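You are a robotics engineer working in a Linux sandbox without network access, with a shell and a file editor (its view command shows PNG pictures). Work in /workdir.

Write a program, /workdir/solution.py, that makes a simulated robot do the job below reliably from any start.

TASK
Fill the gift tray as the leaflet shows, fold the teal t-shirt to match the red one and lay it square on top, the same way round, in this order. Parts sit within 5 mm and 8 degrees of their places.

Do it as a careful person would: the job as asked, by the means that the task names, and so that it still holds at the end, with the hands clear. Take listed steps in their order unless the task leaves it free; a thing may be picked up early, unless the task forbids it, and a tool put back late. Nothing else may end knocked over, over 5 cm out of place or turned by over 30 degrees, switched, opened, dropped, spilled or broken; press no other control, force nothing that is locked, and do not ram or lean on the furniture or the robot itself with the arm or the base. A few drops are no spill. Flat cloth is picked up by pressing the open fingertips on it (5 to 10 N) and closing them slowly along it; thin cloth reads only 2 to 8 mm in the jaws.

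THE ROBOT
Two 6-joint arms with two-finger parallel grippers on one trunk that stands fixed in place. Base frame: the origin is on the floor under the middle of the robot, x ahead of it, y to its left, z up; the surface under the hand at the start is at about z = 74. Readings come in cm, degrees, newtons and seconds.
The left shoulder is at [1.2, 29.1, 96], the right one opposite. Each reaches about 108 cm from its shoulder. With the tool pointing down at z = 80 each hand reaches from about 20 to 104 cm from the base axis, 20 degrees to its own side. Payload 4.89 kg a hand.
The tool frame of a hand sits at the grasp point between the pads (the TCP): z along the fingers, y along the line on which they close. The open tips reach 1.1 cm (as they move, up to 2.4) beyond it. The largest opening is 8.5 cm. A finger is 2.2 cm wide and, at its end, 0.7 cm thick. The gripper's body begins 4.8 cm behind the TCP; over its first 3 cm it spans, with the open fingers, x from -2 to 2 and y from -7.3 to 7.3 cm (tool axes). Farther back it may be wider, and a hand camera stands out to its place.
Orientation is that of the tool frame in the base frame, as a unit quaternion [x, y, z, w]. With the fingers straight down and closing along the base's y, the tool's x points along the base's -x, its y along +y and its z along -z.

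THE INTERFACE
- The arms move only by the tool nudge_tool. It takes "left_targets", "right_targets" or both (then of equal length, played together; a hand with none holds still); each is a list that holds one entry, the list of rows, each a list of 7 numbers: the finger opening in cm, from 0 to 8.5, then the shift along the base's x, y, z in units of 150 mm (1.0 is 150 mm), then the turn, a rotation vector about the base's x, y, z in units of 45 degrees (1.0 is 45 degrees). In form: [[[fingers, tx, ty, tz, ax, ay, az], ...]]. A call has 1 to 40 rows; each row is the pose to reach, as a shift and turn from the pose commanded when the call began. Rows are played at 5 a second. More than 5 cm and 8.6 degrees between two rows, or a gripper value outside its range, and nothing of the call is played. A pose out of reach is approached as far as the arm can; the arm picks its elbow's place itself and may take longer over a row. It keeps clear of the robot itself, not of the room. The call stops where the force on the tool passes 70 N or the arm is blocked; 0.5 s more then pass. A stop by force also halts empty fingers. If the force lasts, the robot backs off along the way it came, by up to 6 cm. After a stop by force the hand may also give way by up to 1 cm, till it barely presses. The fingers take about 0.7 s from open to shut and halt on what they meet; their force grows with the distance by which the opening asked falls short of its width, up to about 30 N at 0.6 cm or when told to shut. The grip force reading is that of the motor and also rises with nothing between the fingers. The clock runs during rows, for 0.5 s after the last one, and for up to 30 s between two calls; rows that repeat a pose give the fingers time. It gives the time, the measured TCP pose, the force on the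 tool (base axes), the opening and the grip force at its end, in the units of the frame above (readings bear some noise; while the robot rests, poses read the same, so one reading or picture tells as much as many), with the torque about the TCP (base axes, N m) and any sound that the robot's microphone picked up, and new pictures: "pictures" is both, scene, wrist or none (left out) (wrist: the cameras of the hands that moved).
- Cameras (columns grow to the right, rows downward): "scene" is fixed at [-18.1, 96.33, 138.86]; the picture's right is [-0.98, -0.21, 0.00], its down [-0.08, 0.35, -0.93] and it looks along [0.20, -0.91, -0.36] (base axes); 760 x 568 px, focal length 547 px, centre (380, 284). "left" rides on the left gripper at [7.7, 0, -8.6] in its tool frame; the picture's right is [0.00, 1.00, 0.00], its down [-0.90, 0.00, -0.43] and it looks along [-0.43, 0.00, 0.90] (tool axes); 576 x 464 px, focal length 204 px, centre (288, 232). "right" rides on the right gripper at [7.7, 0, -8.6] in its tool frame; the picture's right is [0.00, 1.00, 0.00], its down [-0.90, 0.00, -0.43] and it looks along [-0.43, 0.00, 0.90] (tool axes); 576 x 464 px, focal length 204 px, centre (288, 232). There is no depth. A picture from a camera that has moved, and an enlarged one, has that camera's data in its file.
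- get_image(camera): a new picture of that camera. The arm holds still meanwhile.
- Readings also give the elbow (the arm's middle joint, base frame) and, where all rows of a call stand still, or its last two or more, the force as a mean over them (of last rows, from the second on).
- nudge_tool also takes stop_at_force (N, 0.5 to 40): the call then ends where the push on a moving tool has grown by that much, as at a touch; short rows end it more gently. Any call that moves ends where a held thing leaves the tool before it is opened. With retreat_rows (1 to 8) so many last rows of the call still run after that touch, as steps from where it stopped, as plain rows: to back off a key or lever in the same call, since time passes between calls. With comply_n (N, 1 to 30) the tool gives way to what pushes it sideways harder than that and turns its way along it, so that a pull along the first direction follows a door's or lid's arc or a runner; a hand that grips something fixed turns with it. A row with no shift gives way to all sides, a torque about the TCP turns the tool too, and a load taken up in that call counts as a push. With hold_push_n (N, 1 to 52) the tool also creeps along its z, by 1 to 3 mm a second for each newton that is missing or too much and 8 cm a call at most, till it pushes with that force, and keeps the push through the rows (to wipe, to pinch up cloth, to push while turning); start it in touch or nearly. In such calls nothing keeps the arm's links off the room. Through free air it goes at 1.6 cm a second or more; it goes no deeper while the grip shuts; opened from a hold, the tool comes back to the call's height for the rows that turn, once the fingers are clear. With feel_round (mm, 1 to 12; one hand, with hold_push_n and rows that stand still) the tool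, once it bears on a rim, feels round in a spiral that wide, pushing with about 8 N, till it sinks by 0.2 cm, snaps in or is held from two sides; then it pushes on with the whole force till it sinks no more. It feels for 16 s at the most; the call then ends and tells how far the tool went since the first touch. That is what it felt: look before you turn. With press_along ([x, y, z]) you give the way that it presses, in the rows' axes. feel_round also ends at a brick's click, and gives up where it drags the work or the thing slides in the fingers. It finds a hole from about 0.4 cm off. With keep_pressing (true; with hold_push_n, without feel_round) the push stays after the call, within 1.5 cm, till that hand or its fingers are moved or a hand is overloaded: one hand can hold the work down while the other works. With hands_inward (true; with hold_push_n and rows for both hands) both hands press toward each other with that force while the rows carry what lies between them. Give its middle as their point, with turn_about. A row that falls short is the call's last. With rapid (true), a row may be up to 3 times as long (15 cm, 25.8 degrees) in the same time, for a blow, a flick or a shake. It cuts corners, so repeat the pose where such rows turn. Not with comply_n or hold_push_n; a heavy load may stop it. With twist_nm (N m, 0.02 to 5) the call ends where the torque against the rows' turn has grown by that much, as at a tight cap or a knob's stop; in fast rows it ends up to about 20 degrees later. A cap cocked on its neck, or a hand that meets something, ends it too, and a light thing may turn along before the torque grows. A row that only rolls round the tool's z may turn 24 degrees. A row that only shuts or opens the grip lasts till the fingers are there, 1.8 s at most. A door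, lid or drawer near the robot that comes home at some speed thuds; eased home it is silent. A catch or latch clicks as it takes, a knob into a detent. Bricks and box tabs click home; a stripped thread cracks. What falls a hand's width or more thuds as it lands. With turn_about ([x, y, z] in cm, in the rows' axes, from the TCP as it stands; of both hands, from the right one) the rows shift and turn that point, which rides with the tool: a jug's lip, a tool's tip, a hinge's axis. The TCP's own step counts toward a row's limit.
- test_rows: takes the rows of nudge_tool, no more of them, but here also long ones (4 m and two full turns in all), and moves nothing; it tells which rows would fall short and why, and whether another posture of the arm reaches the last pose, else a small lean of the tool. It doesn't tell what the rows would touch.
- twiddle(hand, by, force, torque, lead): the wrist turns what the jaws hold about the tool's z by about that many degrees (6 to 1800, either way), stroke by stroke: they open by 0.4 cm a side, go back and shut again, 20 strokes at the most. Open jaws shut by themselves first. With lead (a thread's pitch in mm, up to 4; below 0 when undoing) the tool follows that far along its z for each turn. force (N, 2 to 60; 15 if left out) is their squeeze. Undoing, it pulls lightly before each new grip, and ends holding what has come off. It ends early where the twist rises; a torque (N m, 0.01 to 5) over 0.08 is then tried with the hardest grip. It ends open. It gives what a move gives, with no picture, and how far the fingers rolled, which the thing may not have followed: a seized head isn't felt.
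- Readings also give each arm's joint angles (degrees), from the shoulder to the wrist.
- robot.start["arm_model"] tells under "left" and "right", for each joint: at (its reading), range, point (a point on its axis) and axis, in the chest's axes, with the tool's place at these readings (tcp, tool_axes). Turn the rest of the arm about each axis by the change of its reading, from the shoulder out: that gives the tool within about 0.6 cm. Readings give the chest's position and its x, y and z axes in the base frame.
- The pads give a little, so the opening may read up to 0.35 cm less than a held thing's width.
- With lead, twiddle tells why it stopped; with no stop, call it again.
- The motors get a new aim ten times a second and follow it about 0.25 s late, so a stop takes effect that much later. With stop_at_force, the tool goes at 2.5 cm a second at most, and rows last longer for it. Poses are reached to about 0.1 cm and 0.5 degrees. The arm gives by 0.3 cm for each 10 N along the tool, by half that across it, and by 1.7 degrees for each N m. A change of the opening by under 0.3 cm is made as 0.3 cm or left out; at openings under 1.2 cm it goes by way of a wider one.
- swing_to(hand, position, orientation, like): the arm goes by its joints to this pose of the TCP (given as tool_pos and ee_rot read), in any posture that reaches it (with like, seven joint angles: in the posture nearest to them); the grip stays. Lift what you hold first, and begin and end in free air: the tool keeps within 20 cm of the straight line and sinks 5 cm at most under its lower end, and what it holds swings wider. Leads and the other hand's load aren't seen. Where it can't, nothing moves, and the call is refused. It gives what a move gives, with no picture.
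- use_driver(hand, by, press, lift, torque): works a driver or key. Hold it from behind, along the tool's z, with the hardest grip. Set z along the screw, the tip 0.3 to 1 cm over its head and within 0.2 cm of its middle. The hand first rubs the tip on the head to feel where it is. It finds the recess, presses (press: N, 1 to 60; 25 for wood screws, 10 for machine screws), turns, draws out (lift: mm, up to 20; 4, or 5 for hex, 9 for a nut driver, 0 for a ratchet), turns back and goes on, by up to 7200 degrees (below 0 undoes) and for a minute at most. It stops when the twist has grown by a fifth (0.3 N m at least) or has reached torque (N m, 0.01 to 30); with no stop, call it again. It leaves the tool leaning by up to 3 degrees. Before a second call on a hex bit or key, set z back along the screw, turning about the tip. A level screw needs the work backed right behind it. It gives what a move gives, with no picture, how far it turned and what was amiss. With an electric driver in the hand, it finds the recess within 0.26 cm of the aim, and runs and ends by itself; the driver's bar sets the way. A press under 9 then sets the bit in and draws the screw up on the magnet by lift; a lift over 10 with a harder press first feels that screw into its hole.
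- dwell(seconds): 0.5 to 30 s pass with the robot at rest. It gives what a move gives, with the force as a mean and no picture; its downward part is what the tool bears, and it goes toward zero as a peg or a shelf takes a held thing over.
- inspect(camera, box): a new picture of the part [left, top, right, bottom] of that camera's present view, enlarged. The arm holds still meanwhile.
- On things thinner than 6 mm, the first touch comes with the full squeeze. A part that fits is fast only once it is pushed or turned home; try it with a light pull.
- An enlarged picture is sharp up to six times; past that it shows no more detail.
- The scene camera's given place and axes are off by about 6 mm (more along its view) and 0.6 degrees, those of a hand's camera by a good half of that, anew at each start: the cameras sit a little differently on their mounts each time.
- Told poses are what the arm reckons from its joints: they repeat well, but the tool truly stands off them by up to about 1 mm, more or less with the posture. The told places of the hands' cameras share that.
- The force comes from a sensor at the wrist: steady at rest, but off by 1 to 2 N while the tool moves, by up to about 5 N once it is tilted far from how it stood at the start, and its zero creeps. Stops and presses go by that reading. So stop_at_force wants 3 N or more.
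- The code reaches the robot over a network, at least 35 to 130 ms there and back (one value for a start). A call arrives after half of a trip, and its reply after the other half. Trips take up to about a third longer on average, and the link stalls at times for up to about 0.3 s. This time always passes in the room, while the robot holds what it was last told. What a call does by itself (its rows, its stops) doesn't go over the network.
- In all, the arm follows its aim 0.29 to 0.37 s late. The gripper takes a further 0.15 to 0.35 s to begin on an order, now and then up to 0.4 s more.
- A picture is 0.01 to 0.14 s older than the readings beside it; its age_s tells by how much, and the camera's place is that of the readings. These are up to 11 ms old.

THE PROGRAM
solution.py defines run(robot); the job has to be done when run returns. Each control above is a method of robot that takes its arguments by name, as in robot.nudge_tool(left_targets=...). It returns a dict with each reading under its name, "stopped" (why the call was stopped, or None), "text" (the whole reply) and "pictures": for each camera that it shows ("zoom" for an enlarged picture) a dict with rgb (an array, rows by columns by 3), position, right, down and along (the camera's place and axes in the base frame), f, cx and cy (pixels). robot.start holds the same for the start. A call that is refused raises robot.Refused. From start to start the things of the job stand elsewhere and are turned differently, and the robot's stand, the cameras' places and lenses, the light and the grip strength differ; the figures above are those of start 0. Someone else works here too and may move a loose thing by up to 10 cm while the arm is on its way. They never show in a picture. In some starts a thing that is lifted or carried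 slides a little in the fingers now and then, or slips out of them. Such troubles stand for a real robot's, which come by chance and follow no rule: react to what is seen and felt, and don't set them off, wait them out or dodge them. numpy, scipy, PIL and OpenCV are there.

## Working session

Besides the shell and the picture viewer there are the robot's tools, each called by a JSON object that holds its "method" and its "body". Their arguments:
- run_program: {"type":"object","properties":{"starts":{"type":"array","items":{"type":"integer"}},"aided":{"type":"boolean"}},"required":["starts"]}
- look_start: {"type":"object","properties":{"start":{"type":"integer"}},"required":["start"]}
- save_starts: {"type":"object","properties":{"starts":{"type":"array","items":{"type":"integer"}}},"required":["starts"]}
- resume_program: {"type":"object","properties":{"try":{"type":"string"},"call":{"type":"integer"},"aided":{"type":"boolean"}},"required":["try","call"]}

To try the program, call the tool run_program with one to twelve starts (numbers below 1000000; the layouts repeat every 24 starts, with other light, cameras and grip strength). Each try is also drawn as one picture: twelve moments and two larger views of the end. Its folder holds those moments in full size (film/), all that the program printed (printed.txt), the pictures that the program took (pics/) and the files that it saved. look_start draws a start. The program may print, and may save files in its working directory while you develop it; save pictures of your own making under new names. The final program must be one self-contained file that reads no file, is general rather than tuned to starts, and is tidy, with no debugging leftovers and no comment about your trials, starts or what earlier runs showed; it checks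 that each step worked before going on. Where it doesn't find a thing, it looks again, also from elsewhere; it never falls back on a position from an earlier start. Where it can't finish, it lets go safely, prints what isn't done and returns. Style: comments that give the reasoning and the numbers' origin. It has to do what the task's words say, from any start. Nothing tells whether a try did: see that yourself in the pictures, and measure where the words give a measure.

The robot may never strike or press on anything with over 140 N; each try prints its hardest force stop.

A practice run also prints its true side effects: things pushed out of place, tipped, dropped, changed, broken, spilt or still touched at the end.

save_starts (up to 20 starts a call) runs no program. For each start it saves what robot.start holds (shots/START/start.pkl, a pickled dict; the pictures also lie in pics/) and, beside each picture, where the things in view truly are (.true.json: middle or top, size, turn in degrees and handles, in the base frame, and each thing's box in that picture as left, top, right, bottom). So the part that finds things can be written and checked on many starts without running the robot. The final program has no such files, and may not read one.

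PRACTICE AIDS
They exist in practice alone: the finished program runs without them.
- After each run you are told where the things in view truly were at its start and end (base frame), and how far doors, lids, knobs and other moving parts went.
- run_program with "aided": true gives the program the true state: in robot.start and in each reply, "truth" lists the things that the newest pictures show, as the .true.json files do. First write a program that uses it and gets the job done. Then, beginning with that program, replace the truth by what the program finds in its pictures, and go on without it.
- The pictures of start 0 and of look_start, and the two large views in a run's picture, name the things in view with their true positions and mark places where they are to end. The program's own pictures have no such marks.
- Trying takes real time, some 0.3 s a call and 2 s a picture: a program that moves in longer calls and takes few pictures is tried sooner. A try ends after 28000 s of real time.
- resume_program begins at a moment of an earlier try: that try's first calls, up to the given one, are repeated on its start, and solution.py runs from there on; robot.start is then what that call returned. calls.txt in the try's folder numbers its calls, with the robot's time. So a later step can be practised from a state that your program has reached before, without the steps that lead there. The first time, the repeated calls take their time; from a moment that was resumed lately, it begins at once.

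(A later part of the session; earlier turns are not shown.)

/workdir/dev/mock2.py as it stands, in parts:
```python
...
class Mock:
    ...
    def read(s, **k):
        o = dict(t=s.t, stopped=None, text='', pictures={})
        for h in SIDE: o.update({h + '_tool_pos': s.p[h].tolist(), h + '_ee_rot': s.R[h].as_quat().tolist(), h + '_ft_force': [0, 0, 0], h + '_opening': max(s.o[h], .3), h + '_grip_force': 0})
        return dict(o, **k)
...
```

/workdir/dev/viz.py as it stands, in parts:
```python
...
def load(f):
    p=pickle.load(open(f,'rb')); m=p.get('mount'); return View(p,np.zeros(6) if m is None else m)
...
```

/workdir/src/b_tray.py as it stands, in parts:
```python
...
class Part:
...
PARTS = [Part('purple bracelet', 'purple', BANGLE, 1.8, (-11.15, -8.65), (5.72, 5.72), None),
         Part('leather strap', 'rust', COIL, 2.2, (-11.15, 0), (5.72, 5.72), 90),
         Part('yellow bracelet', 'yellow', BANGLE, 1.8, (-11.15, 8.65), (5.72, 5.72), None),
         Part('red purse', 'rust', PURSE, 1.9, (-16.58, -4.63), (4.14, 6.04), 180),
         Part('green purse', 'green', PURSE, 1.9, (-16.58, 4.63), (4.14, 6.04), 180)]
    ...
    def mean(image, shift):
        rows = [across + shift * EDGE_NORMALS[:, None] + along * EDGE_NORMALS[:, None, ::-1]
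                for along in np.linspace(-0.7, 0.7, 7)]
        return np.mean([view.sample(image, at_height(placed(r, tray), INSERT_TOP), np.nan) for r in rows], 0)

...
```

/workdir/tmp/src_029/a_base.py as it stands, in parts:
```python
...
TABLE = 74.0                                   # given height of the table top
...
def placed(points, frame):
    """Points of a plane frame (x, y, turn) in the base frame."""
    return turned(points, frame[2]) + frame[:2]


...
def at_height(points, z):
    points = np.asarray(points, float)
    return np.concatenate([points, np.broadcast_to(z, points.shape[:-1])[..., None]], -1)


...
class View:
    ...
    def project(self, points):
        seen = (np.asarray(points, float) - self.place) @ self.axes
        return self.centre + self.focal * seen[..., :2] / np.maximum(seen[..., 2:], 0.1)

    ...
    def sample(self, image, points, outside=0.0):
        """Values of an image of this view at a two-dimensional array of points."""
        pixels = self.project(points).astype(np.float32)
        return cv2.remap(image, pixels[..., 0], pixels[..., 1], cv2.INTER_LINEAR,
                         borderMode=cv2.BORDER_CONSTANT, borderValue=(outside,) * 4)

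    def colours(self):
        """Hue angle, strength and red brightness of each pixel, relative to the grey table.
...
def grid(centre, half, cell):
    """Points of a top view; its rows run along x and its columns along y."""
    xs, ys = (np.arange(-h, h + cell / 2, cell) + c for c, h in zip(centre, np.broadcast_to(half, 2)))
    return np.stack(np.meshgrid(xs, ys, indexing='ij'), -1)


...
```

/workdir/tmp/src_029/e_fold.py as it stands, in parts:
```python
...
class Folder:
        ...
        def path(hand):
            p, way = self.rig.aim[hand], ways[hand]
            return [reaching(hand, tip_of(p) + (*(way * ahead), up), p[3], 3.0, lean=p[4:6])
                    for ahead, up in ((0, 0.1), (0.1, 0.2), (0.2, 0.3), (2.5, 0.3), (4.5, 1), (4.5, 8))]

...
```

```bash
cd /workdir; for s in 0 1 2 3 4 5 6 7; do echo == $s; grep -E '^(TURN|SPOILT|FITTED|GIVEUP|END)' runs/030_start$s/log.txt | cut -c1-420; done
```

```text
== 0
FITTED purple bracelet
TURN leather strap [ 73.85 -28.85] [ 73.59 -28.72 167.56] None [ 65. -30. -90.]
SPOILT leather strap edge [('gift b', [82.8, -37.7, 74.9], 4.0, 0), ('coiled', [65.7, -30.0, 76.3], -2.0, 90), ('gift b', [72.5, -66.6, 78.5], 5.0, 0), ('coin p', [66.9, -12.6, 74.9], 79.0, 0), ('coin p', [66.8, 1.8, 74.9], -89.0, 0)]
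TURN leather strap [ 65.68 -30.58] None [ 65.81 -30.02  88.55] [ 65. -30. -90.]
TURN leather strap [ 64.79 -30.94] [ 64.87 -30.6  121.49] None [ 65. -30. -90.]
FITTED leather strap
TURN yellow bracelet [ 83.07 -37.78] [  82.89  -37.67 -142.85] None [ 71. -30. -90.]
SPOILT yellow bracelet edge [('gift b', [71.1, -30.1, 76.7], 0.0, 90), ('coiled', [72.4, -58.0, 78.7], -89.0, 0), ('gift b', [72.5, -66.6, 78.5], 5.0, 0), ('coin p', [66.9, -12.6, 74.9], 79.0, 0), ('coin p', [66.8, 1.8, 74.9], -89.0, 0)]
TURN yellow bracelet [ 71.15 -30.58] None [ 71.21 -30.03  90.12] [ 71. -30. -90.]
FITTED yellow bracelet
TURN red purse [66.8   1.67] [  66.8     1.79 -179.15] None [ 73.   6. -90.]
SPOILT red purse edge [('gift b', [72.3, -49.3, 78.5], -16.0, 180), ('coiled', [72.4, -58.0, 78.7], -89.0, 0), ('gift b', [72.5, -66.6, 78.5], 5.0, 0), ('coin p', [66.9, -12.6, 74.9], 79.0, 0), ('coin p', [72.9, 5.9, 75.9], 0.0, 90)]
TURN red purse [72.88  6.55] None [72.98  5.86 90.02] [ 73.   6. -90.]
TURN red purse [73.1   5.05] [73.1   4.97 91.86] None [ 73.   6. -90.]
FITTED red purse
TURN green purse [ 66.97 -12.7 ] [ 66.9  -12.64 348.78] None [ 65.   6. -90.]
SPOILT green purse back [('gift b', [72.3, -49.3, 78.5], -16.0, 180), ('coiled', [72.4, -58.0, 78.7], -89.0, 0), ('gift b', [72.5, -66.6, 78.5], 5.0, 0), ('coin p', [64.9, 5.5, 74.9], 2.0, 180), ('coin p', [67.0, -62.6, 78.5], -90.0, 0)]
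TURN green purse [64.84  5.45] [ 64.87   5.54 -87.86] None [ 65.   6. -90.]
FITTED green purse
END [('gift b', [72.3, -49.3, 78.5], -16.0, 180), ('coiled', [72.4, -58.0, 78.7], -89.0, 0), ('gift b', [72.5, -66.6, 78.5], 5.0, 0), ('coin p', [67.0, -53.3, 78.5], -90.0, 0), ('coin p', [67.0, -62.6, 78.5], -90.0, 0)]
== 1
FITTED purple bracelet
TURN leather strap [ 81.56 -31.6 ] [ 81.65 -31.45  -8.61] None [ 69.8   6.  -90. ]
SPOILT leather strap edge [('gift b', [90.6, -32.5, 74.9], 25.0, 0), ('coiled', [70.8, 10.8, 75.1], 81.0, 0), ('gift b', [77.3, -61.6, 78.5], -114.0, 0), ('coin p', [73.2, -34.5, 74.9], -83.0, 0), ('coin p', [78.4, -7.9, 74.9], 19.0, 0)]
FITTED leather strap
TURN yellow bracelet [ 91.95 -33.37] [ 90.6  -32.44   4.99] None [ 69.8   6.  -90. ]
SPOILT yellow bracelet edge [('gift b', [69.9, 6.0, 76.7], 0.0, 90), ('coiled', [77.3, -53.0, 78.7], -89.0, 0), ('gift b', [77.3, -61.6, 78.5], -114.0, 0), ('coin p', [73.2, -34.5, 74.9], -83.0, 0), ('coin p', [78.4, -7.9, 74.9], 19.0, 0)]
TURN yellow bracelet [69.65  7.3 ] None [69.78  5.9  89.48] [ 69.8   6.  -90. ]
FITTED yellow bracelet
TURN red purse [78.24 -7.98] [ 78.29  -7.9  289.33] None [ 69.8   6.  -90. ]
SPOILT red purse edge [('gift b', [77.4, -44.3, 78.5], -100.0, 180), ('coiled', [77.3, -53.0, 78.7], -89.0, 0), ('gift b', [77.3, -61.6, 78.5], -114.0, 0), ('coin p', [73.2, -34.5, 74.9], -83.0, 0), ('coin p', [69.8, 6.0, 75.9], 0.0, 90)]
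TURN red purse [69.57  6.7 ] None [ 70.08   5.31 105.98] [ 69.8   6.  -90. ]
TURN red purse [69.46  5.61] None None [ 69.8   6.  -90. ]
TURN red purse [69.4   5.61] [ 69.42   5.49 106.02] None [ 69.8   6.  -90. ]
TURN red purse [71.58 -1.4 ] [ 71.61  -1.51 -74.04] None [ 69.8   6.  -90. ]
FITTED red purse
TURN green purse [ 73.12 -34.43] [ 73.12 -34.47 187.09] None [ 69.8   6.  -90. ]
SPOILT green purse back [('gift b', [77.4, -44.3, 78.5], -100.0, 180), ('coiled', [77.3, -53.0, 78.7], -89.0, 0), ('gift b', [77.3, -61.6, 78.5], -114.0, 0), ('coin p', [69.8, 5.9, 74.9], -1.0, 180), ('coin p', [71.8, -57.5, 78.5], -90.0, 0)]
TURN green purse [69.72  6.02] [69.74  5.9  88.78] None [ 69.8   6.  -90. ]
FITTED green purse
END [('gift b', [77.4, -44.3, 78.5], -100.0, 180), ('coiled', [77.3, -53.0, 78.7], -89.0, 0), ('gift b', [77.3, -61.6, 78.5], -114.0, 0), ('coin p', [72.0, -48.3, 78.5], -90.0, 0), ('coin p', [71.8, -57.5, 78.5], -90.0, 0)]
== 2
TURN purple bracelet [ 75.84 -18.39] [  75.9   -18.46 -156.91] None [ 71.8   6.  -90. ]
SPOILT purple bracelet edge [('gift b', [74.1, -38.7, 74.9], -117.0, 0), ('coiled', [83.9, -35.2, 75.1], -152.0, 0), ('gift b', [71.6, 6.0, 76.7], -179.0, 90), ('coin p', [69.1, -9.2, 74.9], 160.0, 0), ('coin p', [78.3, -10.3, 74.9], 98.0, 0)]
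TURN purple bracelet [71.15  7.38] None [71.57  5.91 91.4 ] [ 71.8   6.  -90. ]
FITTED purple bracelet
TURN leather strap [ 84.05 -35.3 ] [ 83.88 -35.2   27.9 ] None [ 71.8   6.  -90. ]
SPOILT leather strap back [('gift b', [74.1, -38.7, 74.9], -117.0, 0), ('coiled', [71.2, 5.7, 75.1], -63.0, 180), ('gift b', [77.4, -66.6, 78.5], 93.0, 180), ('coin p', [69.1, -9.2, 74.9], 160.0, 0), ('coin p', [78.3, -10.3, 74.9], 98.0, 0)]
TURN leather strap [70.85  5.72] [ 71.19   5.72 119.48] None [ 71.8   6.  -90. ]
FITTED leather strap
FITTED yellow bracelet
TURN red purse [ 78.09 -10.28] [ 78.24 -10.31   8.45] None [ 69.8 -28.  -90. ]
SPOILT red purse back [('gift b', [77.2, -49.2, 78.5], -117.0, 0), ('coiled', [77.3, -57.9, 78.7], -90.0, 0), ('gift b', [77.4, -66.6, 78.5], 93.0, 180), ('coin p', [69.1, -9.2, 74.9], 160.0, 0), ('coin p', [69.8, -28.3, 74.9], 0.0, 180)]
TURN red purse [ 69.72 -28.33] None None [ 69.8 -28.  -90. ]
TURN red purse [ 69.65 -28.33] None None [ 69.8 -28.  -90. ]
TURN red purse [ 69.8  -28.33] [ 69.74 -28.29  90.66] None [ 69.8 -28.  -90. ]
FITTED red purse
TURN green purse [68.91 -9.25] [69.04 -9.19 70.52] None [ 69.8   6.  -90. ]
SPOILT green purse edge [('gift b', [77.2, -49.2, 78.5], -117.0, 0), ('coiled', [77.3, -57.9, 78.7], -90.0, 0), ('gift b', [77.4, -66.6, 78.5], 93.0, 180), ('coin p', [69.8, 5.9, 75.9], 0.0, 90), ('coin p', [71.9, -62.6, 78.5], -90.0, 0)]
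TURN green purse [69.2  6.7] None [69.8   5.93 90.48] [ 69.8   6.  -90. ]
TURN green purse [69.49  5.44] [69.83  5.4  91.03] None [ 69.8   6.  -90. ]
FITTED green purse
END [('gift b', [77.2, -49.2, 78.5], -117.0, 0), ('coiled', [77.3, -57.9, 78.7], -90.0, 0), ('gift b', [77.4, -66.6, 78.5], 93.0, 180), ('coin p', [71.9, -53.4, 78.5], -90.0, 0), ('coin p', [71.9, -62.6, 78.5], -90.0, 0)]
== 3
FITTED purple bracelet
TURN leather strap [ 78.35 -34.25] [ 78.27 -33.85  57.33] None [ 69.8   6.  -90. ]
SPOILT leather strap edge [('gift b', [94.2, -33.2, 74.9], 57.0, 0), ('coiled', [70.6, 6.1, 76.3], 0.0, 90), ('gift b', [77.4, -61.5, 78.5], -25.0, 0), ('coin p', [83.7, -7.5, 74.9], 80.0, 0), ('coin p', [68.2, -20.7, 74.9], 111.0, 0)]
TURN leather strap [70.4  7.3] None [70.61  6.04 89.8 ] [ 69.8   6.  -90. ]
TURN leather strap [69.65  5.95] [ 69.75   5.87 118.78] None [ 69.8   6.  -90. ]
FITTED leather strap
TURN yellow bracelet [ 94.1 -33.2] [ 94.31 -33.25  -0.09] None [ 69.8   6.  -90. ]
SPOILT yellow bracelet edge [('gift b', [69.6, 6.0, 76.7], 0.0, 90), ('coiled', [77.4, -52.9, 78.7], -90.0, 0), ('gift b', [77.4, -61.5, 78.5], -25.0, 0), ('coin p', [83.7, -7.5, 74.9], 80.0, 0), ('coin p', [68.2, -20.7, 74.9], 111.0, 0)]
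TURN yellow bracelet [69.28  7.38] None [69.56  6.   89.12] [ 69.8   6.  -90. ]
FITTED yellow bracelet
TURN red purse [ 68.13 -20.62] [ 68.17 -20.64  21.58] None [ 69.8   6.  -90. ]
SPOILT red purse edge [('gift b', [77.3, -44.3, 78.5], -132.0, 180), ('coiled', [77.4, -52.9, 78.7], -90.0, 0), ('gift b', [77.4, -61.5, 78.5], -25.0, 0), ('coin p', [83.7, -7.5, 74.9], 80.0, 0), ('coin p', [71.7, -14.4, 74.9], 105.0, 0)]
FITTED red purse
TURN green purse [83.61 -7.51] [ 83.66  -7.47 350.72] None [ 69.8   6.  -90. ]
SPOILT green purse back [('gift b', [77.3, -44.3, 78.5], -132.0, 180), ('coiled', [77.3, -52.9, 78.7], -90.0, 0), ('gift b', [77.4, -61.5, 78.5], -25.0, 0), ('coin p', [69.6, 5.2, 74.9], 1.0, 180), ('coin p', [71.9, -57.4, 78.5], -90.0, 0)]
TURN green purse [69.5  5.2] [69.58  5.19 90.79] None [ 69.8   6.  -90. ]
FITTED green purse
END [('gift b', [77.3, -44.3, 78.5], -132.0, 180), ('coiled', [77.3, -52.9, 78.7], -90.0, 0), ('gift b', [77.4, -61.5, 78.5], -25.0, 0), ('coin p', [72.0, -48.3, 78.5], -90.0, 0), ('coin p', [71.9, -57.4, 78.5], -90.0, 0)]
== 4
TURN purple bracelet [ 70.7 -18.2] [ 70.73 -18.34 -36.33] None [ 65. -14. -90.]
SPOILT purple bracelet edge [('gift b', [68.5, -37.9, 74.9], -41.0, 0), ('coiled', [85.2, -37.1, 75.1], 3.0, 0), ('gift b', [65.5, -14.0, 76.7], -1.0, 90), ('coin p', [72.8, -28.2, 74.9], -158.0, 0), ('coin p', [73.7, -2.8, 74.9], -17.0, 0)]
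TURN purple bracelet [ 65.27 -13.43] None [ 65.5  -14.06  89.36] [ 65. -14. -90.]
FITTED purple bracelet
TURN leather strap [ 85.36 -37.29] [  85.24  -37.16 -178.  ] None [ 65. -14. -90.]
SPOILT leather strap back [('gift b', [68.5, -37.9, 74.9], -41.0, 0), ('coiled', [65.0, -12.6, 75.1], -59.0, 180), ('gift b', [72.3, -66.6, 78.5], -45.0, 180), ('coin p', [72.8, -28.2, 74.9], -158.0, 0), ('coin p', [73.7, -2.8, 74.9], -17.0, 0)]
TURN leather strap [ 65.07 -12.5 ] [ 65.03 -12.66 122.28] None [ 65. -14. -90.]
FITTED leather strap
FITTED yellow bracelet
TURN red purse [73.98 -2.71] [  73.75   -2.8  -107.8 ] None [ 65.   6. -90.]
SPOILT red purse back [('gift b', [72.4, -49.4, 78.5], -43.0, 0), ('coiled', [72.4, -58.0, 78.7], -90.0, 0), ('gift b', [72.3, -66.6, 78.5], -45.0, 180), ('coin p', [72.8, -28.2, 74.9], -158.0, 0), ('coin p', [65.0, 5.8, 74.9], 0.0, 180)]
TURN red purse [65.22  6.1 ] None None [ 65.   6. -90.]
TURN red purse [65.15  6.02] None None [ 65.   6. -90.]
TURN red purse [65.22  5.95] None None [ 65.   6. -90.]
TURN red purse [65.15  5.95] None None [ 65.   6. -90.]
TURN red purse [65.22  5.95] None None [ 65.   6. -90.]
TURN red purse [65.15  6.02] None None [ 65.   6. -90.]
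TURN red purse [65.15  6.1 ] None None [ 65.   6. -90.]
TURN red purse [65.15  5.95] None None [ 65.   6. -90.]
TURN red purse [65.22  5.95] None None [ 65.   6. -90.]
TURN red purse [65.22  5.95] None None [ 65.   6. -90.]
GIVEUP the red purse is not in its pocket
END [('gift b', [72.4, -49.4, 78.5], -43.0, 0), ('coiled', [72.4, -58.0, 78.7], -90.0, 0), ('gift b', [72.3, -66.6, 78.5], -45.0, 180), ('coin p', [72.8, -28.2, 74.9], -158.0, 0), ('coin p', [65.0, 5.8, 74.9], 0.0, 180)]
== 5
TURN purple bracelet [ 69.2  -11.23] [ 69.35 -11.17  46.97] None [ 69.8   2.  -90. ]
SPOILT purple bracelet edge [('gift b', [77.7, -19.6, 74.9], -133.0, 0), ('coiled', [74.3, -30.7, 75.1], -94.0, 0), ('gift b', [69.0, 1.9, 76.7], -180.0, 90), ('coin p', [82.0, -8.3, 74.9], 85.0, 0), ('coin p', [83.7, 6.0, 74.9], -141.0, 0)]
TURN purple bracelet [68.75  2.95] None [69.14  1.83 90.1 ] [ 69.8   2.  -90. ]
FITTED purple bracelet
TURN leather strap [ 74.53 -31.1 ] [ 74.39 -30.82  85.87] None [ 69.8   2.  -90. ]
SPOILT leather strap back [('gift b', [77.7, -19.6, 74.9], -133.0, 0), ('coiled', [69.9, 3.3, 75.1], -61.0, 180), ('gift b', [77.5, -61.6, 78.5], 135.0, 180), ('coin p', [82.0, -8.3, 74.9], 85.0, 0), ('coin p', [83.7, 6.0, 74.9], -141.0, 0)]
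TURN leather strap [69.73  3.17] [ 69.94   3.22 122.  ] None [ 69.8   2.  -90. ]
FITTED leather strap
FITTED yellow bracelet
GIVEUP the red purse is not in its pocket
END [('gift b', [77.3, -44.3, 78.5], -153.0, 0), ('coiled', [77.4, -52.9, 78.7], -90.0, 0), ('gift b', [77.5, -61.6, 78.5], 135.0, 180), ('coin p', [82.0, -8.3, 74.9], 85.0, 0), ('coin p', [83.7, 6.0, 74.9], -141.0, 0)]
== 6
TURN purple bracelet [76.7 -8.3] [  76.8    -8.42 -151.51] None [ 69.8   0.  -90. ]
SPOILT purple bracelet edge [('gift b', [72.8, -30.0, 74.9], -19.0, 0), ('coiled', [83.8, -32.7, 75.1], 80.0, 0), ('gift b', [70.6, 0.0, 76.6], 0.0, 90), ('coin p', [71.2, -21.3, 74.9], 78.0, 0), ('coin p', [78.9, 6.4, 74.9], 154.0, 0)]
TURN purple bracelet [70.4  1. ] None [70.66 -0.07 89.91] [ 69.8   0.  -90. ]
FITTED purple bracelet
TURN leather strap [ 83.9  -32.75] [ 83.83 -32.78 -99.53] None [ 69.8   0.  -90. ]
SPOILT leather strap back [('gift b', [72.8, -30.0, 74.9], -19.0, 0), ('coiled', [69.8, 0.8, 75.1], -58.0, 180), ('gift b', [77.5, -61.6, 78.5], -103.0, 180), ('coin p', [71.2, -21.3, 74.9], 78.0, 0), ('coin p', [78.9, 6.4, 74.9], 154.0, 0)]
TURN leather strap [69.65  0.7 ] [ 69.86   0.71 125.77] None [ 69.8   0.  -90. ]
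FITTED leather strap
FITTED yellow bracelet
TURN red purse [78.82  6.33] [78.88  6.34 63.58] None [ 69.8   6.  -90. ]
SPOILT red purse back [('gift b', [77.4, -44.4, 78.5], -20.0, 0), ('coiled', [77.6, -53.2, 78.7], -90.0, 0), ('gift b', [77.5, -61.6, 78.5], -103.0, 180), ('coin p', [71.2, -21.3, 74.9], 78.0, 0), ('coin p', [69.7, 6.0, 74.9], 0.0, 180)]
TURN red purse [69.5   5.95] None None [ 69.8   6.  -90. ]
TURN red purse [69.57  5.95] None None [ 69.8   6.  -90. ]
TURN red purse [69.5   5.95] None None [ 69.8   6.  -90. ]
TURN red purse [69.5   5.95] None None [ 69.8   6.  -90. ]
TURN red purse [69.57  5.95] None None [ 69.8   6.  -90. ]
TURN red purse [69.57  5.95] None None [ 69.8   6.  -90. ]
TURN red purse [69.5   5.95] None None [ 69.8   6.  -90. ]
TURN red purse [69.5   5.95] None None [ 69.8   6.  -90. ]
TURN red purse [69.42  5.95] None None [ 69.8   6.  -90. ]
TURN red purse [69.5   5.95] None None [ 69.8   6.  -90. ]
GIVEUP the red purse is not in its pocket
END [('gift b', [77.4, -44.4, 78.5], -20.0, 0), ('coiled', [77.6, -53.2, 78.7], -90.0, 0), ('gift b', [77.5, -61.6, 78.5], -103.0, 180), ('coin p', [71.2, -21.3, 74.9], 78.0, 0), ('coin p', [69.7, 6.0, 74.9], 0.0, 180)]
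== 7
TURN purple bracelet [77.67 -1.4 ] [ 77.7   -1.42 -11.91] None [ 71.8   6.  -90. ]
SPOILT purple bracelet edge [('gift b', [92.1, -37.5, 74.9], 128.0, 0), ('coiled', [80.5, -38.9, 75.1], -102.0, 0), ('gift b', [72.1, 6.0, 76.7], -1.0, 90), ('coin p', [69.5, -20.4, 74.9], -95.0, 0), ('coin p', [78.0, -28.0, 74.9], -67.0, 0)]
TURN purple bracelet [72.05  7.3 ] None [72.08  5.95 89.55] [ 71.8   6.  -90. ]
FITTED purple bracelet
TURN leather strap [ 80.68 -39.3 ] [ 80.51 -38.96  77.53] None [ 71.8   6.  -90. ]
SPOILT leather strap back [('gift b', [92.1, -37.5, 74.9], 128.0, 0), ('coiled', [71.7, 5.3, 75.1], -108.0, 180), ('gift b', [77.3, -66.7, 78.5], -66.0, 180), ('coin p', [69.5, -20.4, 74.9], -95.0, 0), ('coin p', [78.0, -28.0, 74.9], -67.0, 0)]
TURN leather strap [71.52  5.5 ] [71.7   5.3  73.61] None [ 71.8   6.  -90. ]
FITTED leather strap
FITTED yellow bracelet
TURN red purse [ 78.   -28.04] [  77.94  -28.07 -156.93] None [ 71.8   6.  -90. ]
SPOILT red purse back [('gift b', [77.3, -49.3, 78.5], 129.0, 0), ('coiled', [77.3, -58.0, 78.7], -90.0, 0), ('gift b', [77.3, -66.7, 78.5], -66.0, 180), ('coin p', [69.5, -20.4, 74.9], -95.0, 0), ('coin p', [71.8, 5.8, 74.9], 0.0, 180)]
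TURN red purse [71.75  5.88] [ 71.83   5.8  -89.86] None [ 71.8   6.  -90. ]
FITTED red purse
TURN green purse [ 69.44 -20.43] [ 69.43 -20.46 174.54] None [ 69.8   6.  -90. ]
SPOILT green purse edge [('gift b', [77.3, -49.3, 78.5], 129.0, 0), ('coiled', [77.3, -58.0, 78.7], -90.0, 0), ('gift b', [77.3, -66.7, 78.5], -66.0, 180), ('coin p', [69.9, 6.0, 75.9], 0.0, 90), ('coin p', [72.0, -62.6, 78.5], -90.0, 0)]
TURN green purse [69.65  6.7 ] None [69.92  5.95 89.85] [ 69.8   6.  -90. ]
TURN green purse [69.8   5.57] [ 69.85   5.52 -87.18] None [ 69.8   6.  -90. ]
FITTED green purse
END [('gift b', [77.3, -49.3, 78.5], 129.0, 0), ('coiled', [77.3, -58.0, 78.7], -90.0, 0), ('gift b', [77.3, -66.7, 78.5], -66.0, 180), ('coin p', [71.9, -53.4, 78.5], -90.0, 0), ('coin p', [72.0, -62.6, 78.5], -90.0, 0)]
```

```bash
cd /workdir; awk '/FITTED yellow/{f=1} f' runs/030_start5/log.txt | cut -c1-330 | head -90
```

```text
FITTED yellow bracelet
#167 t299.2 r452 survey<fit<fit | r [82.0, -22.0, 108.0] F[0.4, 1.0, 0.5] o8.51 g0.0 
#168 pic 061_survey_r
#169 pic 062_survey_rz
     spot_parts -> {'red purse': array([83.61,  5.87]), 'leather strap': array([ 78.16, -51.79]), 'yellow bracelet': array([ 77.6 , -44.08]), 'green purse': array([81.95, -8.39])}
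     spot_parts -> {'leather strap': array([ 77.6 , -52.85]), 'red purse': array([83.56,  5.89]), 'yellow bracelet': array([ 77.45, -44.08]), 'purple bracelet': array([ 77.67, -61.32]), 'green purse': array([81.96, -8.39])}
#170 t302.1 r456 hand_over<fit<fit | r [66.0, -36.0, 106.0] F[-0.3, -0.1, 0.1] o8.51 g0.1 
#171 t305.3 r459 close_view<measure<hand_over | l [87.0, 7.7, 87.0] F[-0.3, -0.2, 0.2] o8.51 g0.0 
#172 pic 063_close_view_l
#173 pic 064_close_view_lz
     fit_part red purse -> [ 84.03   6.07 128.86]
#174 t308.7 r465 hand_over<fit | l [84.1, 6.1, 80.2] F[-0.1, -0.2, 0.3] o7.25 g0.0 
#175 pic 065_hand_over_l
#176 t312.2 r469 hand_over<fit<fit | l [66.0, 36.0, 106.0] F[0.0, -0.2, 0.2] o8.51 g0.0 
#177 t314.6 r471 survey<fit<fit | r [82.0, -22.0, 108.0] F[0.0, -0.2, 0.4] o8.51 g0.0 
#178 pic 066_survey_r
#179 pic 067_survey_rz
     spot_parts -> {'red purse': array([83.6 ,  5.91]), 'leather strap': array([ 78.11, -51.84]), 'yellow bracelet': array([ 77.53, -44.08]), 'green purse': array([81.96, -8.4 ])}
     spot_parts -> {'leather strap': array([ 77.6 , -52.85]), 'red purse': array([83.6 ,  5.91]), 'yellow bracelet': array([ 77.45, -44.08]), 'purple bracelet': array([ 77.75, -61.4 ]), 'green purse': array([81.97, -8.42])}
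#180 t317.5 r475 hand_over<fit<fit | r [65.9, -36.0, 106.0] F[0.1, -0.1, 0.4] o8.51 g0.0 
#181 t320.7 r479 close_view<measure<hand_over | l [87.0, 7.7, 86.9] F[-0.2, 0.3, 0.1] o8.51 g0.0 
#182 pic 068_close_view_l
#183 pic 069_close_view_lz
     fit_part red purse -> [ 84.01   6.08 128.58]
#184 t324.0 r484 hand_over<fit | l [84.1, 6.1, 80.1] F[-0.6, 0.5, 0.5] o7.25 g0.0 
#185 pic 070_hand_over_l
#186 t327.5 r489 hand_over<fit<fit | l [66.0, 36.0, 106.0] F[-0.2, -0.2, -0.3] o8.51 g0.0 
#187 t329.9 r492 survey<fit<fit | r [81.9, -22.0, 108.0] F[0.0, -0.3, 0.0] o8.51 g0.1 
#188 pic 071_survey_r
#189 pic 072_survey_rz
     spot_parts -> {'red purse': array([83.6 ,  5.89]), 'leather strap': array([ 78.17, -51.79]), 'yellow bracelet': array([ 77.52, -44.07]), 'green purse': array([81.99, -8.38])}
     spot_parts -> {'leather strap': array([ 77.67, -52.85]), 'red purse': array([83.58,  5.88]), 'yellow bracelet': array([ 77.53, -44.  ]), 'purple bracelet': array([ 77.82, -61.32]), 'green purse': array([81.93, -8.36])}
#190 t332.8 r497 hand_over<fit<fit | r [66.0, -36.0, 106.1] F[0.2, -0.1, 0.1] o8.51 g0.0 
#191 t336.0 r500 close_view<measure<hand_over | l [87.0, 7.7, 87.0] F[-0.5, 0.3, 0.2] o8.51 g0.1 
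#192 pic 073_close_view_l
#193 pic 074_close_view_lz
     fit_part red purse -> [ 84.01   6.07 128.73]
#194 t339.3 r505 hand_over<fit | l [84.1, 6.1, 80.1] F[-0.2, -0.1, 0.4] o7.25 g0.1 
#195 pic 075_hand_over_l
#196 t342.9 r510 hand_over<fit<fit | l [66.0, 36.0, 106.0] F[0.0, -0.5, 0.0] o8.51 g0.0 
#197 t345.2 r513 survey<fit<fit | r [82.0, -22.0, 108.0] F[-0.7, -0.1, 0.4] o8.51 g0.0 
#198 pic 076_survey_r
#199 pic 077_survey_rz
     spot_parts -> {'red purse': array([83.55,  5.87]), 'leather strap': array([ 77.82, -52.33]), 'yellow bracelet': array([ 77.53, -44.08]), 'green purse': array([81.98, -8.42])}
     spot_parts -> {'leather strap': array([ 77.6 , -52.85]), 'red purse': array([83.59,  5.9 ]), 'yellow bracelet': array([ 78.53, -44.34]), 'purple bracelet': array([ 77.75, -61.32]), 'green purse': array([81.95, -8.45])}
#200 t348.1 r518 hand_over<fit<fit | r [66.1, -36.0, 106.1] F[1.0, 0.1, 0.0] o8.51 g0.1 
#201 t351.3 r522 close_view<measure<hand_over | l [87.0, 7.7, 87.0] F[-0.2, 0.0, 0.1] o8.51 g0.0 
#202 pic 078_close_view_l
#203 pic 079_close_view_lz
     fit_part red purse -> [ 84.01   6.08 128.81]
#204 t354.6 r526 hand_over<fit | l [84.1, 6.1, 80.2] F[-0.1, 0.3, 0.2] o7.22 g0.2 
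#205 pic 080_hand_over_l
#206 t358.2 r532 hand_over<fit<fit | l [66.0, 36.0, 106.0] F[0.0, -0.4, -0.3] o8.51 g0.1 
#207 t360.6 r535 survey<fit<fit | r [82.0, -22.0, 108.0] F[0.2, 0.3, 0.6] o8.51 g0.0 
#208 pic 081_survey_r
#209 pic 082_survey_rz
     spot_parts -> {'red purse': array([83.58,  5.91]), 'leather strap': array([ 78.14, -51.86]), 'yellow bracelet': array([ 77.6 , -44.07]), 'green purse': array([81.99, -8.4 ])}
     spot_parts -> {'leather strap': array([ 77.68, -52.85]), 'red purse': array([83.58,  5.88]), 'yellow bracelet': array([ 77.53, -44.08]), 'purple bracelet': array([ 77.75, -61.32]), 'green purse': array([81.95, -8.37])}
#210 t363.4 r540 hand_over<fit<fit | r [66.0, -36.0, 106.0] F[0.2, 1.0, 0.0] o8.51 g0.0 
#211 t366.6 r545 close_view<measure<hand_over | l [87.0, 7.7, 86.9] F[0.0, 0.3, 0.1] o8.51 g0.1 
#212 pic 083_close_view_l
#213 pic 084_close_view_lz
     fit_part red purse -> [ 84.01   6.07 128.63]
#214 t369.9 r551 hand_over<fit | l [84.1, 6.1, 80.2] F[-0.3, 0.0, 0.6] o7.22 g0.1 
#215 pic 085_hand_over_l
#216 t373.5 r557 hand_over<fit<fit | l [66.0, 36.0, 106.0] F[0.0, -0.1, -0.1] o8.51 g0.1 
#217 t376.0 r560 survey<fit<fit | r [82.0, -22.0, 108.0] F[-0.4, 0.2, -0.4] o8.51 g0.1 
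#218 pic 086_survey_r
#219 pic 087_survey_rz
     spot_parts -> {'red purse': array([83.64,  5.89]), 'leather strap': array([ 78.24, -51.88]), 'yellow bracelet': array([ 77.6 , -44.07]), 'green purse': array([81.98, -8.4 ])}
     spot_parts -> {'leather strap': array([ 77.75, -52.85]), 'red purse': array([83.65,  5.88]), 'yellow bracelet': array([ 77.53, -44.08]), 'purple bracelet': array([ 77.82, -61.32]), 'green purse': array([81.97, -8.4 ])}
#220 t378.9 r565 hand_over<fit<fit | r [66.0, -36.1, 106.0] F[-0.1, 0.4, 0.1] o8.51 g0.1 
#221 t382.1 r568 close_view<measure<hand_over | l [87.0, 7.7, 87.0] F[-0.5, 0.1, 0.0] o8.51 g0.0 
#222 pic 088_close_view_l
#223 pic 089_close_view_lz
     fit_part red purse -> [ 84.01   6.08 128.7 ]
#224 t385.4 r575 hand_over<fit | l [84.0, 6.1, 80.2] F[-0.4, 0.2, 0.6] o7.22 g0.1 
#225 pic 090_hand_over_l
#226 t388.9 r580 hand_over<fit<fit | l [65.9, 36.0, 106.0] F[0.0, 0.0, -0.3] o8.51 g0.1 
#227 t391.3 r583 survey<fit<fit | r [82.0, -22.0, 108.0] F[-0.3, -0.6, 0.2] o8.51 g0.1 
#228 pic 091_survey_r
#229 pic 092_survey_rz
     spot_parts -> {'red purse': array([83.58,  5.89]), 'leather strap': array([ 78.15, -51.8 ]), 'yellow bracelet': array([ 77.52, -44.07]), 'green purse': array([81.94, -8.42])}
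     spot_parts -> {'leather strap': array([ 77.6 , -52.85]), 'red purse': array([83.58,  5.86]), 'yellow bracelet': array([ 77.45, -44.08]), 'purple bracelet': array([ 77.67, -61.32]), 'green purse': array([81.95, -8.45])}
#230 t394.2 r588 hand_over<fit<fit | r [66.1, -36.1, 106.0] F[0.2, 1.3, 0.1] o8.51 g0.1 
#231 t397.4 r592 close_view<measure<hand_over | l [87.0, 7.7, 87.0] F[-0.3, 0.1, 0.0] o8.51 g0.0 
#232 pic 093_close_view_l
#233 pic 094_close_view_lz
     fit_part red purse -> [ 84.01   6.09 128.54]
#234 t400.7 r598 hand_over<fit | l [84.0, 6.1, 80.2] F[-0.1, 0.3, 0.7] o7.22 g0.0 
```

```bash
cd /workdir; awk '/SPOILT red/{f=1} f' runs/030_start4/log.txt | cut -c1-230 | head -24;  awk '/SPOILT red/{f=1} f' runs/030_start6/log.txt | cut -c1-230 | head -14; awk '/SPOILT red/{f=1} f' runs/030_start2/log.txt | cut -c1-230 | head -14; cat tmp/mir.py
```

```text
SPOILT red purse back [('gift b', [72.4, -49.4, 78.5], -43.0, 0), ('coiled', [72.4, -58.0, 78.7], -90.0, 0), ('gift b', [72.3, -66.6, 78.5], -45.0, 180), ('coin p', [72.8, -28.2, 74.9], -158.0, 0), ('coin p', [65.0, 5.8, 74.9], 0.
#193 t333.7 r464 close_view<measure<fit | r [72.9, 6.1, 86.9] F[1.2, 1.0, 0.4] o8.48 g0.1 
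#194 pic 066_close_view_r
#195 pic 067_close_view_rz
     fit_part red purse -> None
#196 t335.6 r467 close_view<turn_up<fit | r [73.0, 6.1, 87.0] F[1.2, 0.2, 0.4] o8.48 g0.1 
#197 pic 068_close_view_r
#198 pic 069_close_view_rz
     fit_part red purse -> None
TURN red purse [65.22  6.1 ] None None [ 65.   6. -90.]
#199 t339.1 r472 survey<fit<fit | r [82.0, -22.1, 108.0] F[0.9, -0.7, 0.7] o8.48 g0.1 
#200 pic 070_survey_r
#201 pic 071_survey_rz
     spot_parts -> {'red purse': array([65.15,  6.1 ]), 'yellow bracelet': array([ 72.2 , -49.03]), 'green purse': array([ 72.77, -28.19])}
     spot_parts -> {'leather strap': array([ 72.12, -57.65]), 'red purse': array([65.15,  6.02]), 'purple bracelet': array([ 71.97, -66.05]), 'yellow bracelet': array([ 72.2 , -48.95]), 'green purse': array([ 72.83, -28.16])}
#202 t342.8 r478 close_view<measure<fit | r [72.8, 6.1, 87.0] F[0.9, 0.0, 0.8] o8.48 g0.0 
#203 pic 072_close_view_r
#204 pic 073_close_view_rz
     fit_part red purse -> None
#205 t344.7 r482 close_view<turn_up<fit | r [72.8, 6.0, 87.0] F[0.9, -0.2, 0.0] o8.48 g0.1 
#206 pic 074_close_view_r
#207 pic 075_close_view_rz
     fit_part red purse -> None
TURN red purse [65.15  6.02] None None [ 65.   6. -90.]
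SPOILT red purse back [('gift b', [77.4, -44.4, 78.5], -20.0, 0), ('coiled', [77.6, -53.2, 78.7], -90.0, 0), ('gift b', [77.5, -61.6, 78.5], -103.0, 180), ('coin p', [71.2, -21.3, 74.9], 78.0, 0), ('coin p', [69.7, 6.0, 74.9], 0.0
#193 t334.3 r483 close_view<measure<fit | r [77.3, 6.0, 87.0] F[-1.0, 0.1, 0.1] o8.49 g0.1 
#194 pic 066_close_view_r
#195 pic 067_close_view_rz
     fit_part red purse -> None
#196 t336.0 r487 close_view<turn_up<fit | r [77.2, 5.9, 86.9] F[-1.1, 0.5, 0.0] o8.49 g0.1 
#197 pic 068_close_view_r
#198 pic 069_close_view_rz
     fit_part red purse -> None
TURN red purse [69.5   5.95] None None [ 69.8   6.  -90. ]
#199 t339.2 r494 survey<fit<fit | r [81.9, -22.0, 108.1] F[-0.6, 0.4, 0.3] o8.49 g0.1 
#200 pic 070_survey_r
#201 pic 071_survey_rz
     spot_parts -> {'yellow bracelet': array([ 77.45, -44.15]), 'red purse': array([69.5 ,  5.95]), 'leather strap': array([ 78.15, -51.85]), 'green purse': array([ 71.17, -21.32])}
SPOILT red purse back [('gift b', [77.2, -49.2, 78.5], -117.0, 0), ('coiled', [77.3, -57.9, 78.7], -90.0, 0), ('gift b', [77.4, -66.6, 78.5], 93.0, 180), ('coin p', [69.1, -9.2, 74.9], 160.0, 0), ('coin p', [69.8, -28.3, 74.9], 0.
#193 t333.9 r488 close_view<measure<fit | r [77.4, -28.3, 87.0] F[0.7, 0.5, 0.3] o8.5 g0.0 
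#194 pic 066_close_view_r
#195 pic 067_close_view_rz
     fit_part red purse -> None
#196 t335.7 r492 close_view<turn_up<fit | r [77.4, -28.3, 87.0] F[0.5, 0.3, 0.0] o8.5 g0.1 
#197 pic 068_close_view_r
#198 pic 069_close_view_rz
     fit_part red purse -> None
TURN red purse [ 69.72 -28.33] None None [ 69.8 -28.  -90. ]
#199 t338.3 r497 survey<fit<fit | r [82.0, -22.0, 108.0] F[0.9, -0.1, 0.0] o8.5 g0.1 
#200 pic 070_survey_r
#201 pic 071_survey_rz
     spot_parts -> {'yellow bracelet': array([ 77.36, -48.76]), 'green purse': array([68.91, -9.22]), 'red purse': array([ 69.72, -28.33])}
exec(open('/workdir/dev/clean.py').read())
import builtins
from multiprocessing import Pool
def print(*a): pass
old=open('/workdir/tmp/src_029/b_tray.py').read()
exec(old[old.index('def spot_parts'):old.index('def still_there')].replace('def spot_parts','def spot_old'))
def job(D):
    L=open(D+'/log.txt').read().split('\n'); out=[]; tr=None; edge=None
    for a,b in zip(L,L[1:]):
        if 'fit_insert ->' in a: tr=np.array(re.search(r'\[(.*?)\]',a)[1].replace(',',' ').split(),float)
        if re.search('measure_[lr]z',a) and 'fit_part leather' in b:
            v=load(D+'/'+a.split()[-1]+'.pkl'); part=PARTS[1]; floor=POCKET_FLOOR if v.place[2]>98.2 else TABLE
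            m=View(dict(v.picture,rgb=v.rgb[:,::-1].copy(),cx=v.rgb.shape[1]-v.picture['cx']),np.zeros(6))
            r=[]
            for w in (v,m):
                mid=w.ground(np.array(w.rgb.shape[1::-1])/2,floor+1.9)
                r+=[fit_part(w,part,mid,floor,u) is not None for u in (True,False)]
            out.append(('strap',tuple(r)))
        if re.search('survey_r',a) and ' pic ' in a:
            v=load(D+'/'+a.split()[-1]+'.pkl'); edge=59.8 if tr[0]<86 else 64.6
            A,B=spot_old(v,tr,edge),spot_parts(v,tr,edge)
            diff=[(p.name,A.get(p),B.get(p)) for p in PARTS if (p in A)!=(p in B) or (p in A and norm(A[p]-B[p])>.1)]
            out.append(('spot',str((D[-11:],a.split()[-1],diff)) if diff else 'same'))
    return out
import collections
with Pool(6) as P: O=sum(P.map(job,sorted(glob.glob('/workdir/runs/02[345]_start*'))),[])
for k,n in collections.Counter(O).items(): builtins.print(n,k)
```

```bash
cd /workdir; cat dev/clean.py; cat > tmp/v30.py <<'EOF'
exec(open('/workdir/dev/clean.py').read())
import builtins
P=builtins.print
ims=[]
v=load('runs/030_start5/065_hand_over_l.pkl'); part=PARTS[3]; frame=np.array([84.03,6.07,128.86])
mask=cv2.dilate(v.mask(part.colour,1.6),np.ones((3,3)))
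rims=placed(0.94*part.outline,frame)+grid((0,0),0.6,0.3).reshape(-1,1,2)
P(v.sample(mask,at_height(rims,TABLE+part.height-0.2)).mean(1).reshape(5,5))
im=v.rgb.copy()
for p in v.project(at_height(placed(0.94*part.outline,frame),TABLE+1.7)): cv2.circle(im,tuple(int(x) for x in p),1,(0,255,0),-1)
ims+=[im,np.dstack([mask*255]*3)]
a,s,b=v.colours(); c=v.project(at_height(placed(grid((0,0),1.4,.2),frame),TABLE+1.9)).astype(int).reshape(-1,2)
P('hue',np.percentile(a[c[:,1],c[:,0]],[5,25,50,75,95]),'str',np.percentile(s[c[:,1],c[:,0]],[5,25,50,75,95]))
for D in (4,6):
    v=load(f'runs/030_start{D}/067_close_view_rz.pkl'); a,s,b=v.colours()
    ims+=[cv2.resize(v.rgb,(576,464)),cv2.resize(np.dstack([v.mask('rust')*255]*3),(576,464))]
    h,w=a.shape; A=a[h//2-50:h//2+50,w//2-50:w//2+50]; S=s[h//2-50:h//2+50,w//2-50:w//2+50]
    P(D,'hue',np.percentile(A,[5,25,50,75,95]),'str',np.percentile(S,[5,25,50,75,95]), 'gold', v.mask('yellow')[h//2-50:h//2+50,w//2-50:w//2+50].mean())
out=np.vstack([np.hstack(ims[i:i+2]) for i in (0,2,4)])
cv2.imwrite('tmp/m1.png',out[...,::-1])
EOF
python3 tmp/v30.py
```

```text
"""Offline reading of a clean run: pictures in order, with the camera calibrated as the program does."""
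import json,re,os
exec(open('/workdir/dev/viz.py').read()); exec(open('/workdir/src/c_fill.py').read()); exec(open('/workdir/src/e_fold.py').read())
def pictures(D):
    out=[]
    for f in glob.glob(D+'pics/*.json'):
        n,cam=os.path.basename(f)[:-5].split('_',1)
        if int(n): out.append((int(n),cam,f))
    return sorted(out)
def pic(f):
    p=json.load(open(f)); p['rgb']=cv2.imread(f[:-4]+'png')[...,::-1].copy(); return p
def calibrated(D):
    P=pictures(D); z=np.zeros(6); first=View(pic(P[0][2]),z); Z=[View(pic(f),z) for n,c,f in P if c=='zoom'][:7]
    for k in (0,1):
        for g in guess_tray(first):
            t,_,sh=fit_insert([Z[k]],seek_insert(Z[k],g),z,True)
            if sh>.35:
                t,m,sh=fit_insert(Z[k+1:k+5],t,z,True)
                if sh>.55: return t,m
    return t,z
def scans(D,m):
    P=[x for x in pictures(D) if x[1]=='right']; J=[json.load(open(f)) for n,c,f in P]
    for i in range(len(P)-1):
        a,b=J[i]['position'],J[i+1]['position']
        if abs(a[2]-116.7)<1.2 and abs(a[1]+3)<1 and abs(b[1]+10)<4 and b[2]>114: yield P[i][0],[View(pic(P[k][2]),m) for k in (i,i+1)]
[[0.3 0.5 0.5 0.5 0.3]
 [0.2 0.3 0.6 0.5 0.5]
 [0.4 0.4 0.4 0.5 0.5]
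 [0.4 0.3 0.2 0.4 0.5]
 [0.2 0.2 0.2 0.3 0.4]]
hue [-53.1 -35.9 -34.2 -32.2 -24.6] str [0.7 1.1 1.2 1.2 1.3]
4 hue [-54.6 -52.4 -50.8 -49.1 -47.2] str [1.5 1.5 1.5 1.5 1.5] gold 0.0
6 hue [-52.8 -51.2 -50.  -48.8 -46.8] str [1.3 1.4 1.4 1.4 1.5] gold 0.0
```

View /workdir/tmp/m1.png

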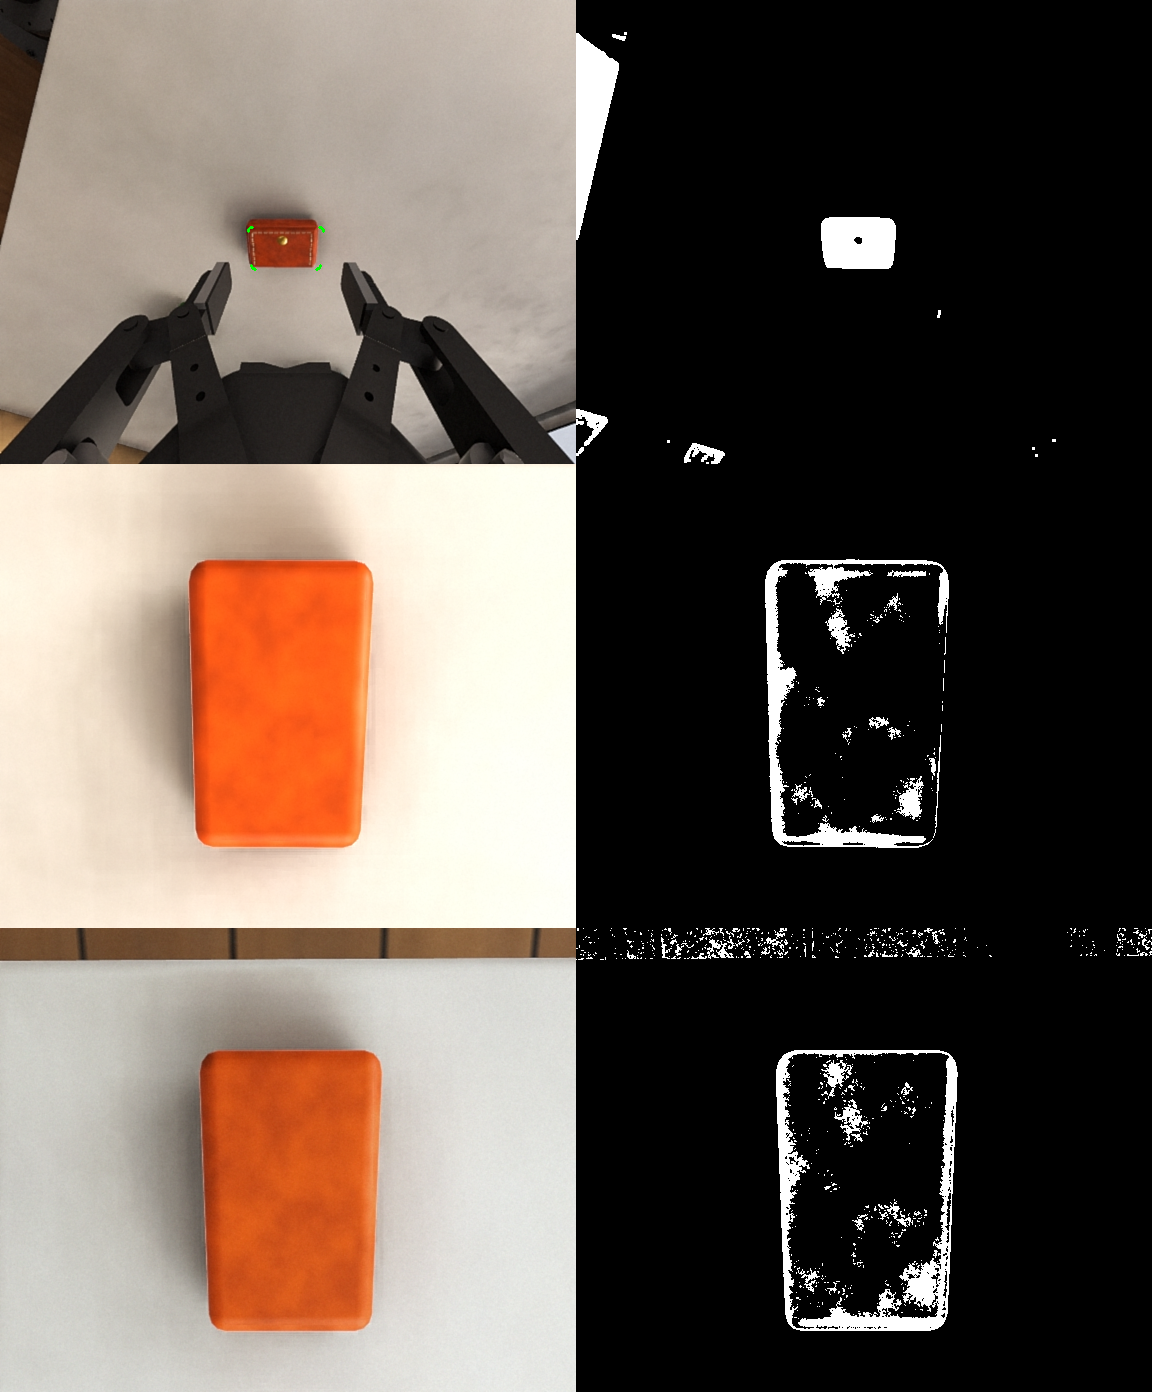

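```bash
cd /workdir; cat > tmp/v31.py <<'EOF'
exec(open('/workdir/dev/clean.py').read())
import builtins
P=builtins.print
for f in ('063_close_view_l','064_close_view_lz','065_hand_over_l'):
    d=pickle.load(open(f'runs/030_start5/{f}.pkl','rb'))
    P(f,{k:(np.round(v,2) if k not in('truth','reading') else None) for k,v in d.items() if k in('position','f','cx','cy','mount','along')})
    P([t for t in d['truth'] if 'purse' in t['name']])
for D in sorted(glob.glob('runs/0*_start*')):
    if os.path.exists(D+'/log.txt'):
        L=open(D+'/log.txt').read()
        n=len(re.findall(r'pic \d+_hand_over_l\n',L))
        if n: P(D,n)
EOF
python3 tmp/v31.py; grep -n "def load" -A8 dev/viz.py
```

```text
063_close_view_l {'position': array([79.4,  7.7, 95.5]), 'along': array([ 0.4,  0. , -0.9]), 'f': np.float64(204.2), 'cx': np.float64(288.0), 'cy': np.float64(232.0), 'mount': array([0., 0., 0., 0., 0., 0.])}
[{'name': 'coin purse', 'centre': [82.0, -8.3, 74.9], 'size': [5.6, 3.8, 1.9], 'yaw': 85.0, 'tilt': 0, 'foot_top_z': [74.0, 75.9]}, {'name': 'coin purse', 'centre': [83.7, 6.0, 74.9], 'size': [5.6, 3.8, 1.9], 'yaw': -141.0, 'tilt': 0, 'foot_top_z': [74.0, 75.9]}]
064_close_view_lz {'position': array([79.4,  7.7, 95.5]), 'along': array([ 0.4,  0. , -0.9]), 'f': np.float64(987.0), 'cx': np.float64(387.1), 'cy': np.float64(497.8), 'mount': array([0., 0., 0., 0., 0., 0.])}
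[{'name': 'coin purse', 'centre': [82.0, -8.3, 74.9], 'size': [5.6, 3.8, 1.9], 'yaw': 85.0, 'tilt': 0, 'foot_top_z': [74.0, 75.9]}, {'name': 'coin purse', 'centre': [83.7, 6.0, 74.9], 'size': [5.6, 3.8, 1.9], 'yaw': -141.0, 'tilt': 0, 'foot_top_z': [74.0, 75.9]}]
065_hand_over_l {'position': array([79.3, 12.1, 88.7]), 'along': array([ 0.3, -0.3, -0.9]), 'f': np.float64(204.2), 'cx': np.float64(288.0), 'cy': np.float64(232.0), 'mount': array([0., 0., 0., 0., 0., 0.])}
[{'name': 'coin purse', 'centre': [82.0, -8.3, 74.9], 'size': [5.6, 3.8, 1.9], 'yaw': 85.0, 'tilt': 0, 'foot_top_z': [74.0, 75.9]}, {'name': 'coin purse', 'centre': [83.7, 6.0, 74.9], 'size': [5.6, 3.8, 1.9], 'yaw': -141.0, 'tilt': 0, 'foot_top_z': [74.0, 75.9]}]
runs/015_start5 1
runs/022_start29 8
runs/024_start53 1
runs/030_start5 10
4:def load(f):
5-    p=pickle.load(open(f,'rb')); m=p.get('mount'); return View(p,np.zeros(6) if m is None else m)
6-def draw(files,label='',S=6,X=(50,116),Y=(-40,40),z=74.4,match=True):
7-    V=[load(f) for f in files]; G=at_height(np.stack(np.meshgrid(np.arange(X[1],X[0],-1/S),np.arange(Y[1],Y[0],-1/S),indexing='ij'),-1),z)
8-    ims=np.array([v.sample(v.rgb,G) for v in V]); ok=np.array([v.sample(v.mask('teal')*255,G)>127 for v in V])*1000+(ims.sum(-1)>120)*100-np.arange(len(V))[:,None,None]
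9-    im=np.take_along_axis(ims,ok.argmax(0)[None,...,None],0)[0][...,::-1].copy()
10-    im=np.clip(im*(200/np.percentile(im,80)),0,255).astype(np.uint8)
11-    px=lambda p:(int((Y[1]-p[1])*S),int((X[1]-p[0])*S))
12-    if match:
```

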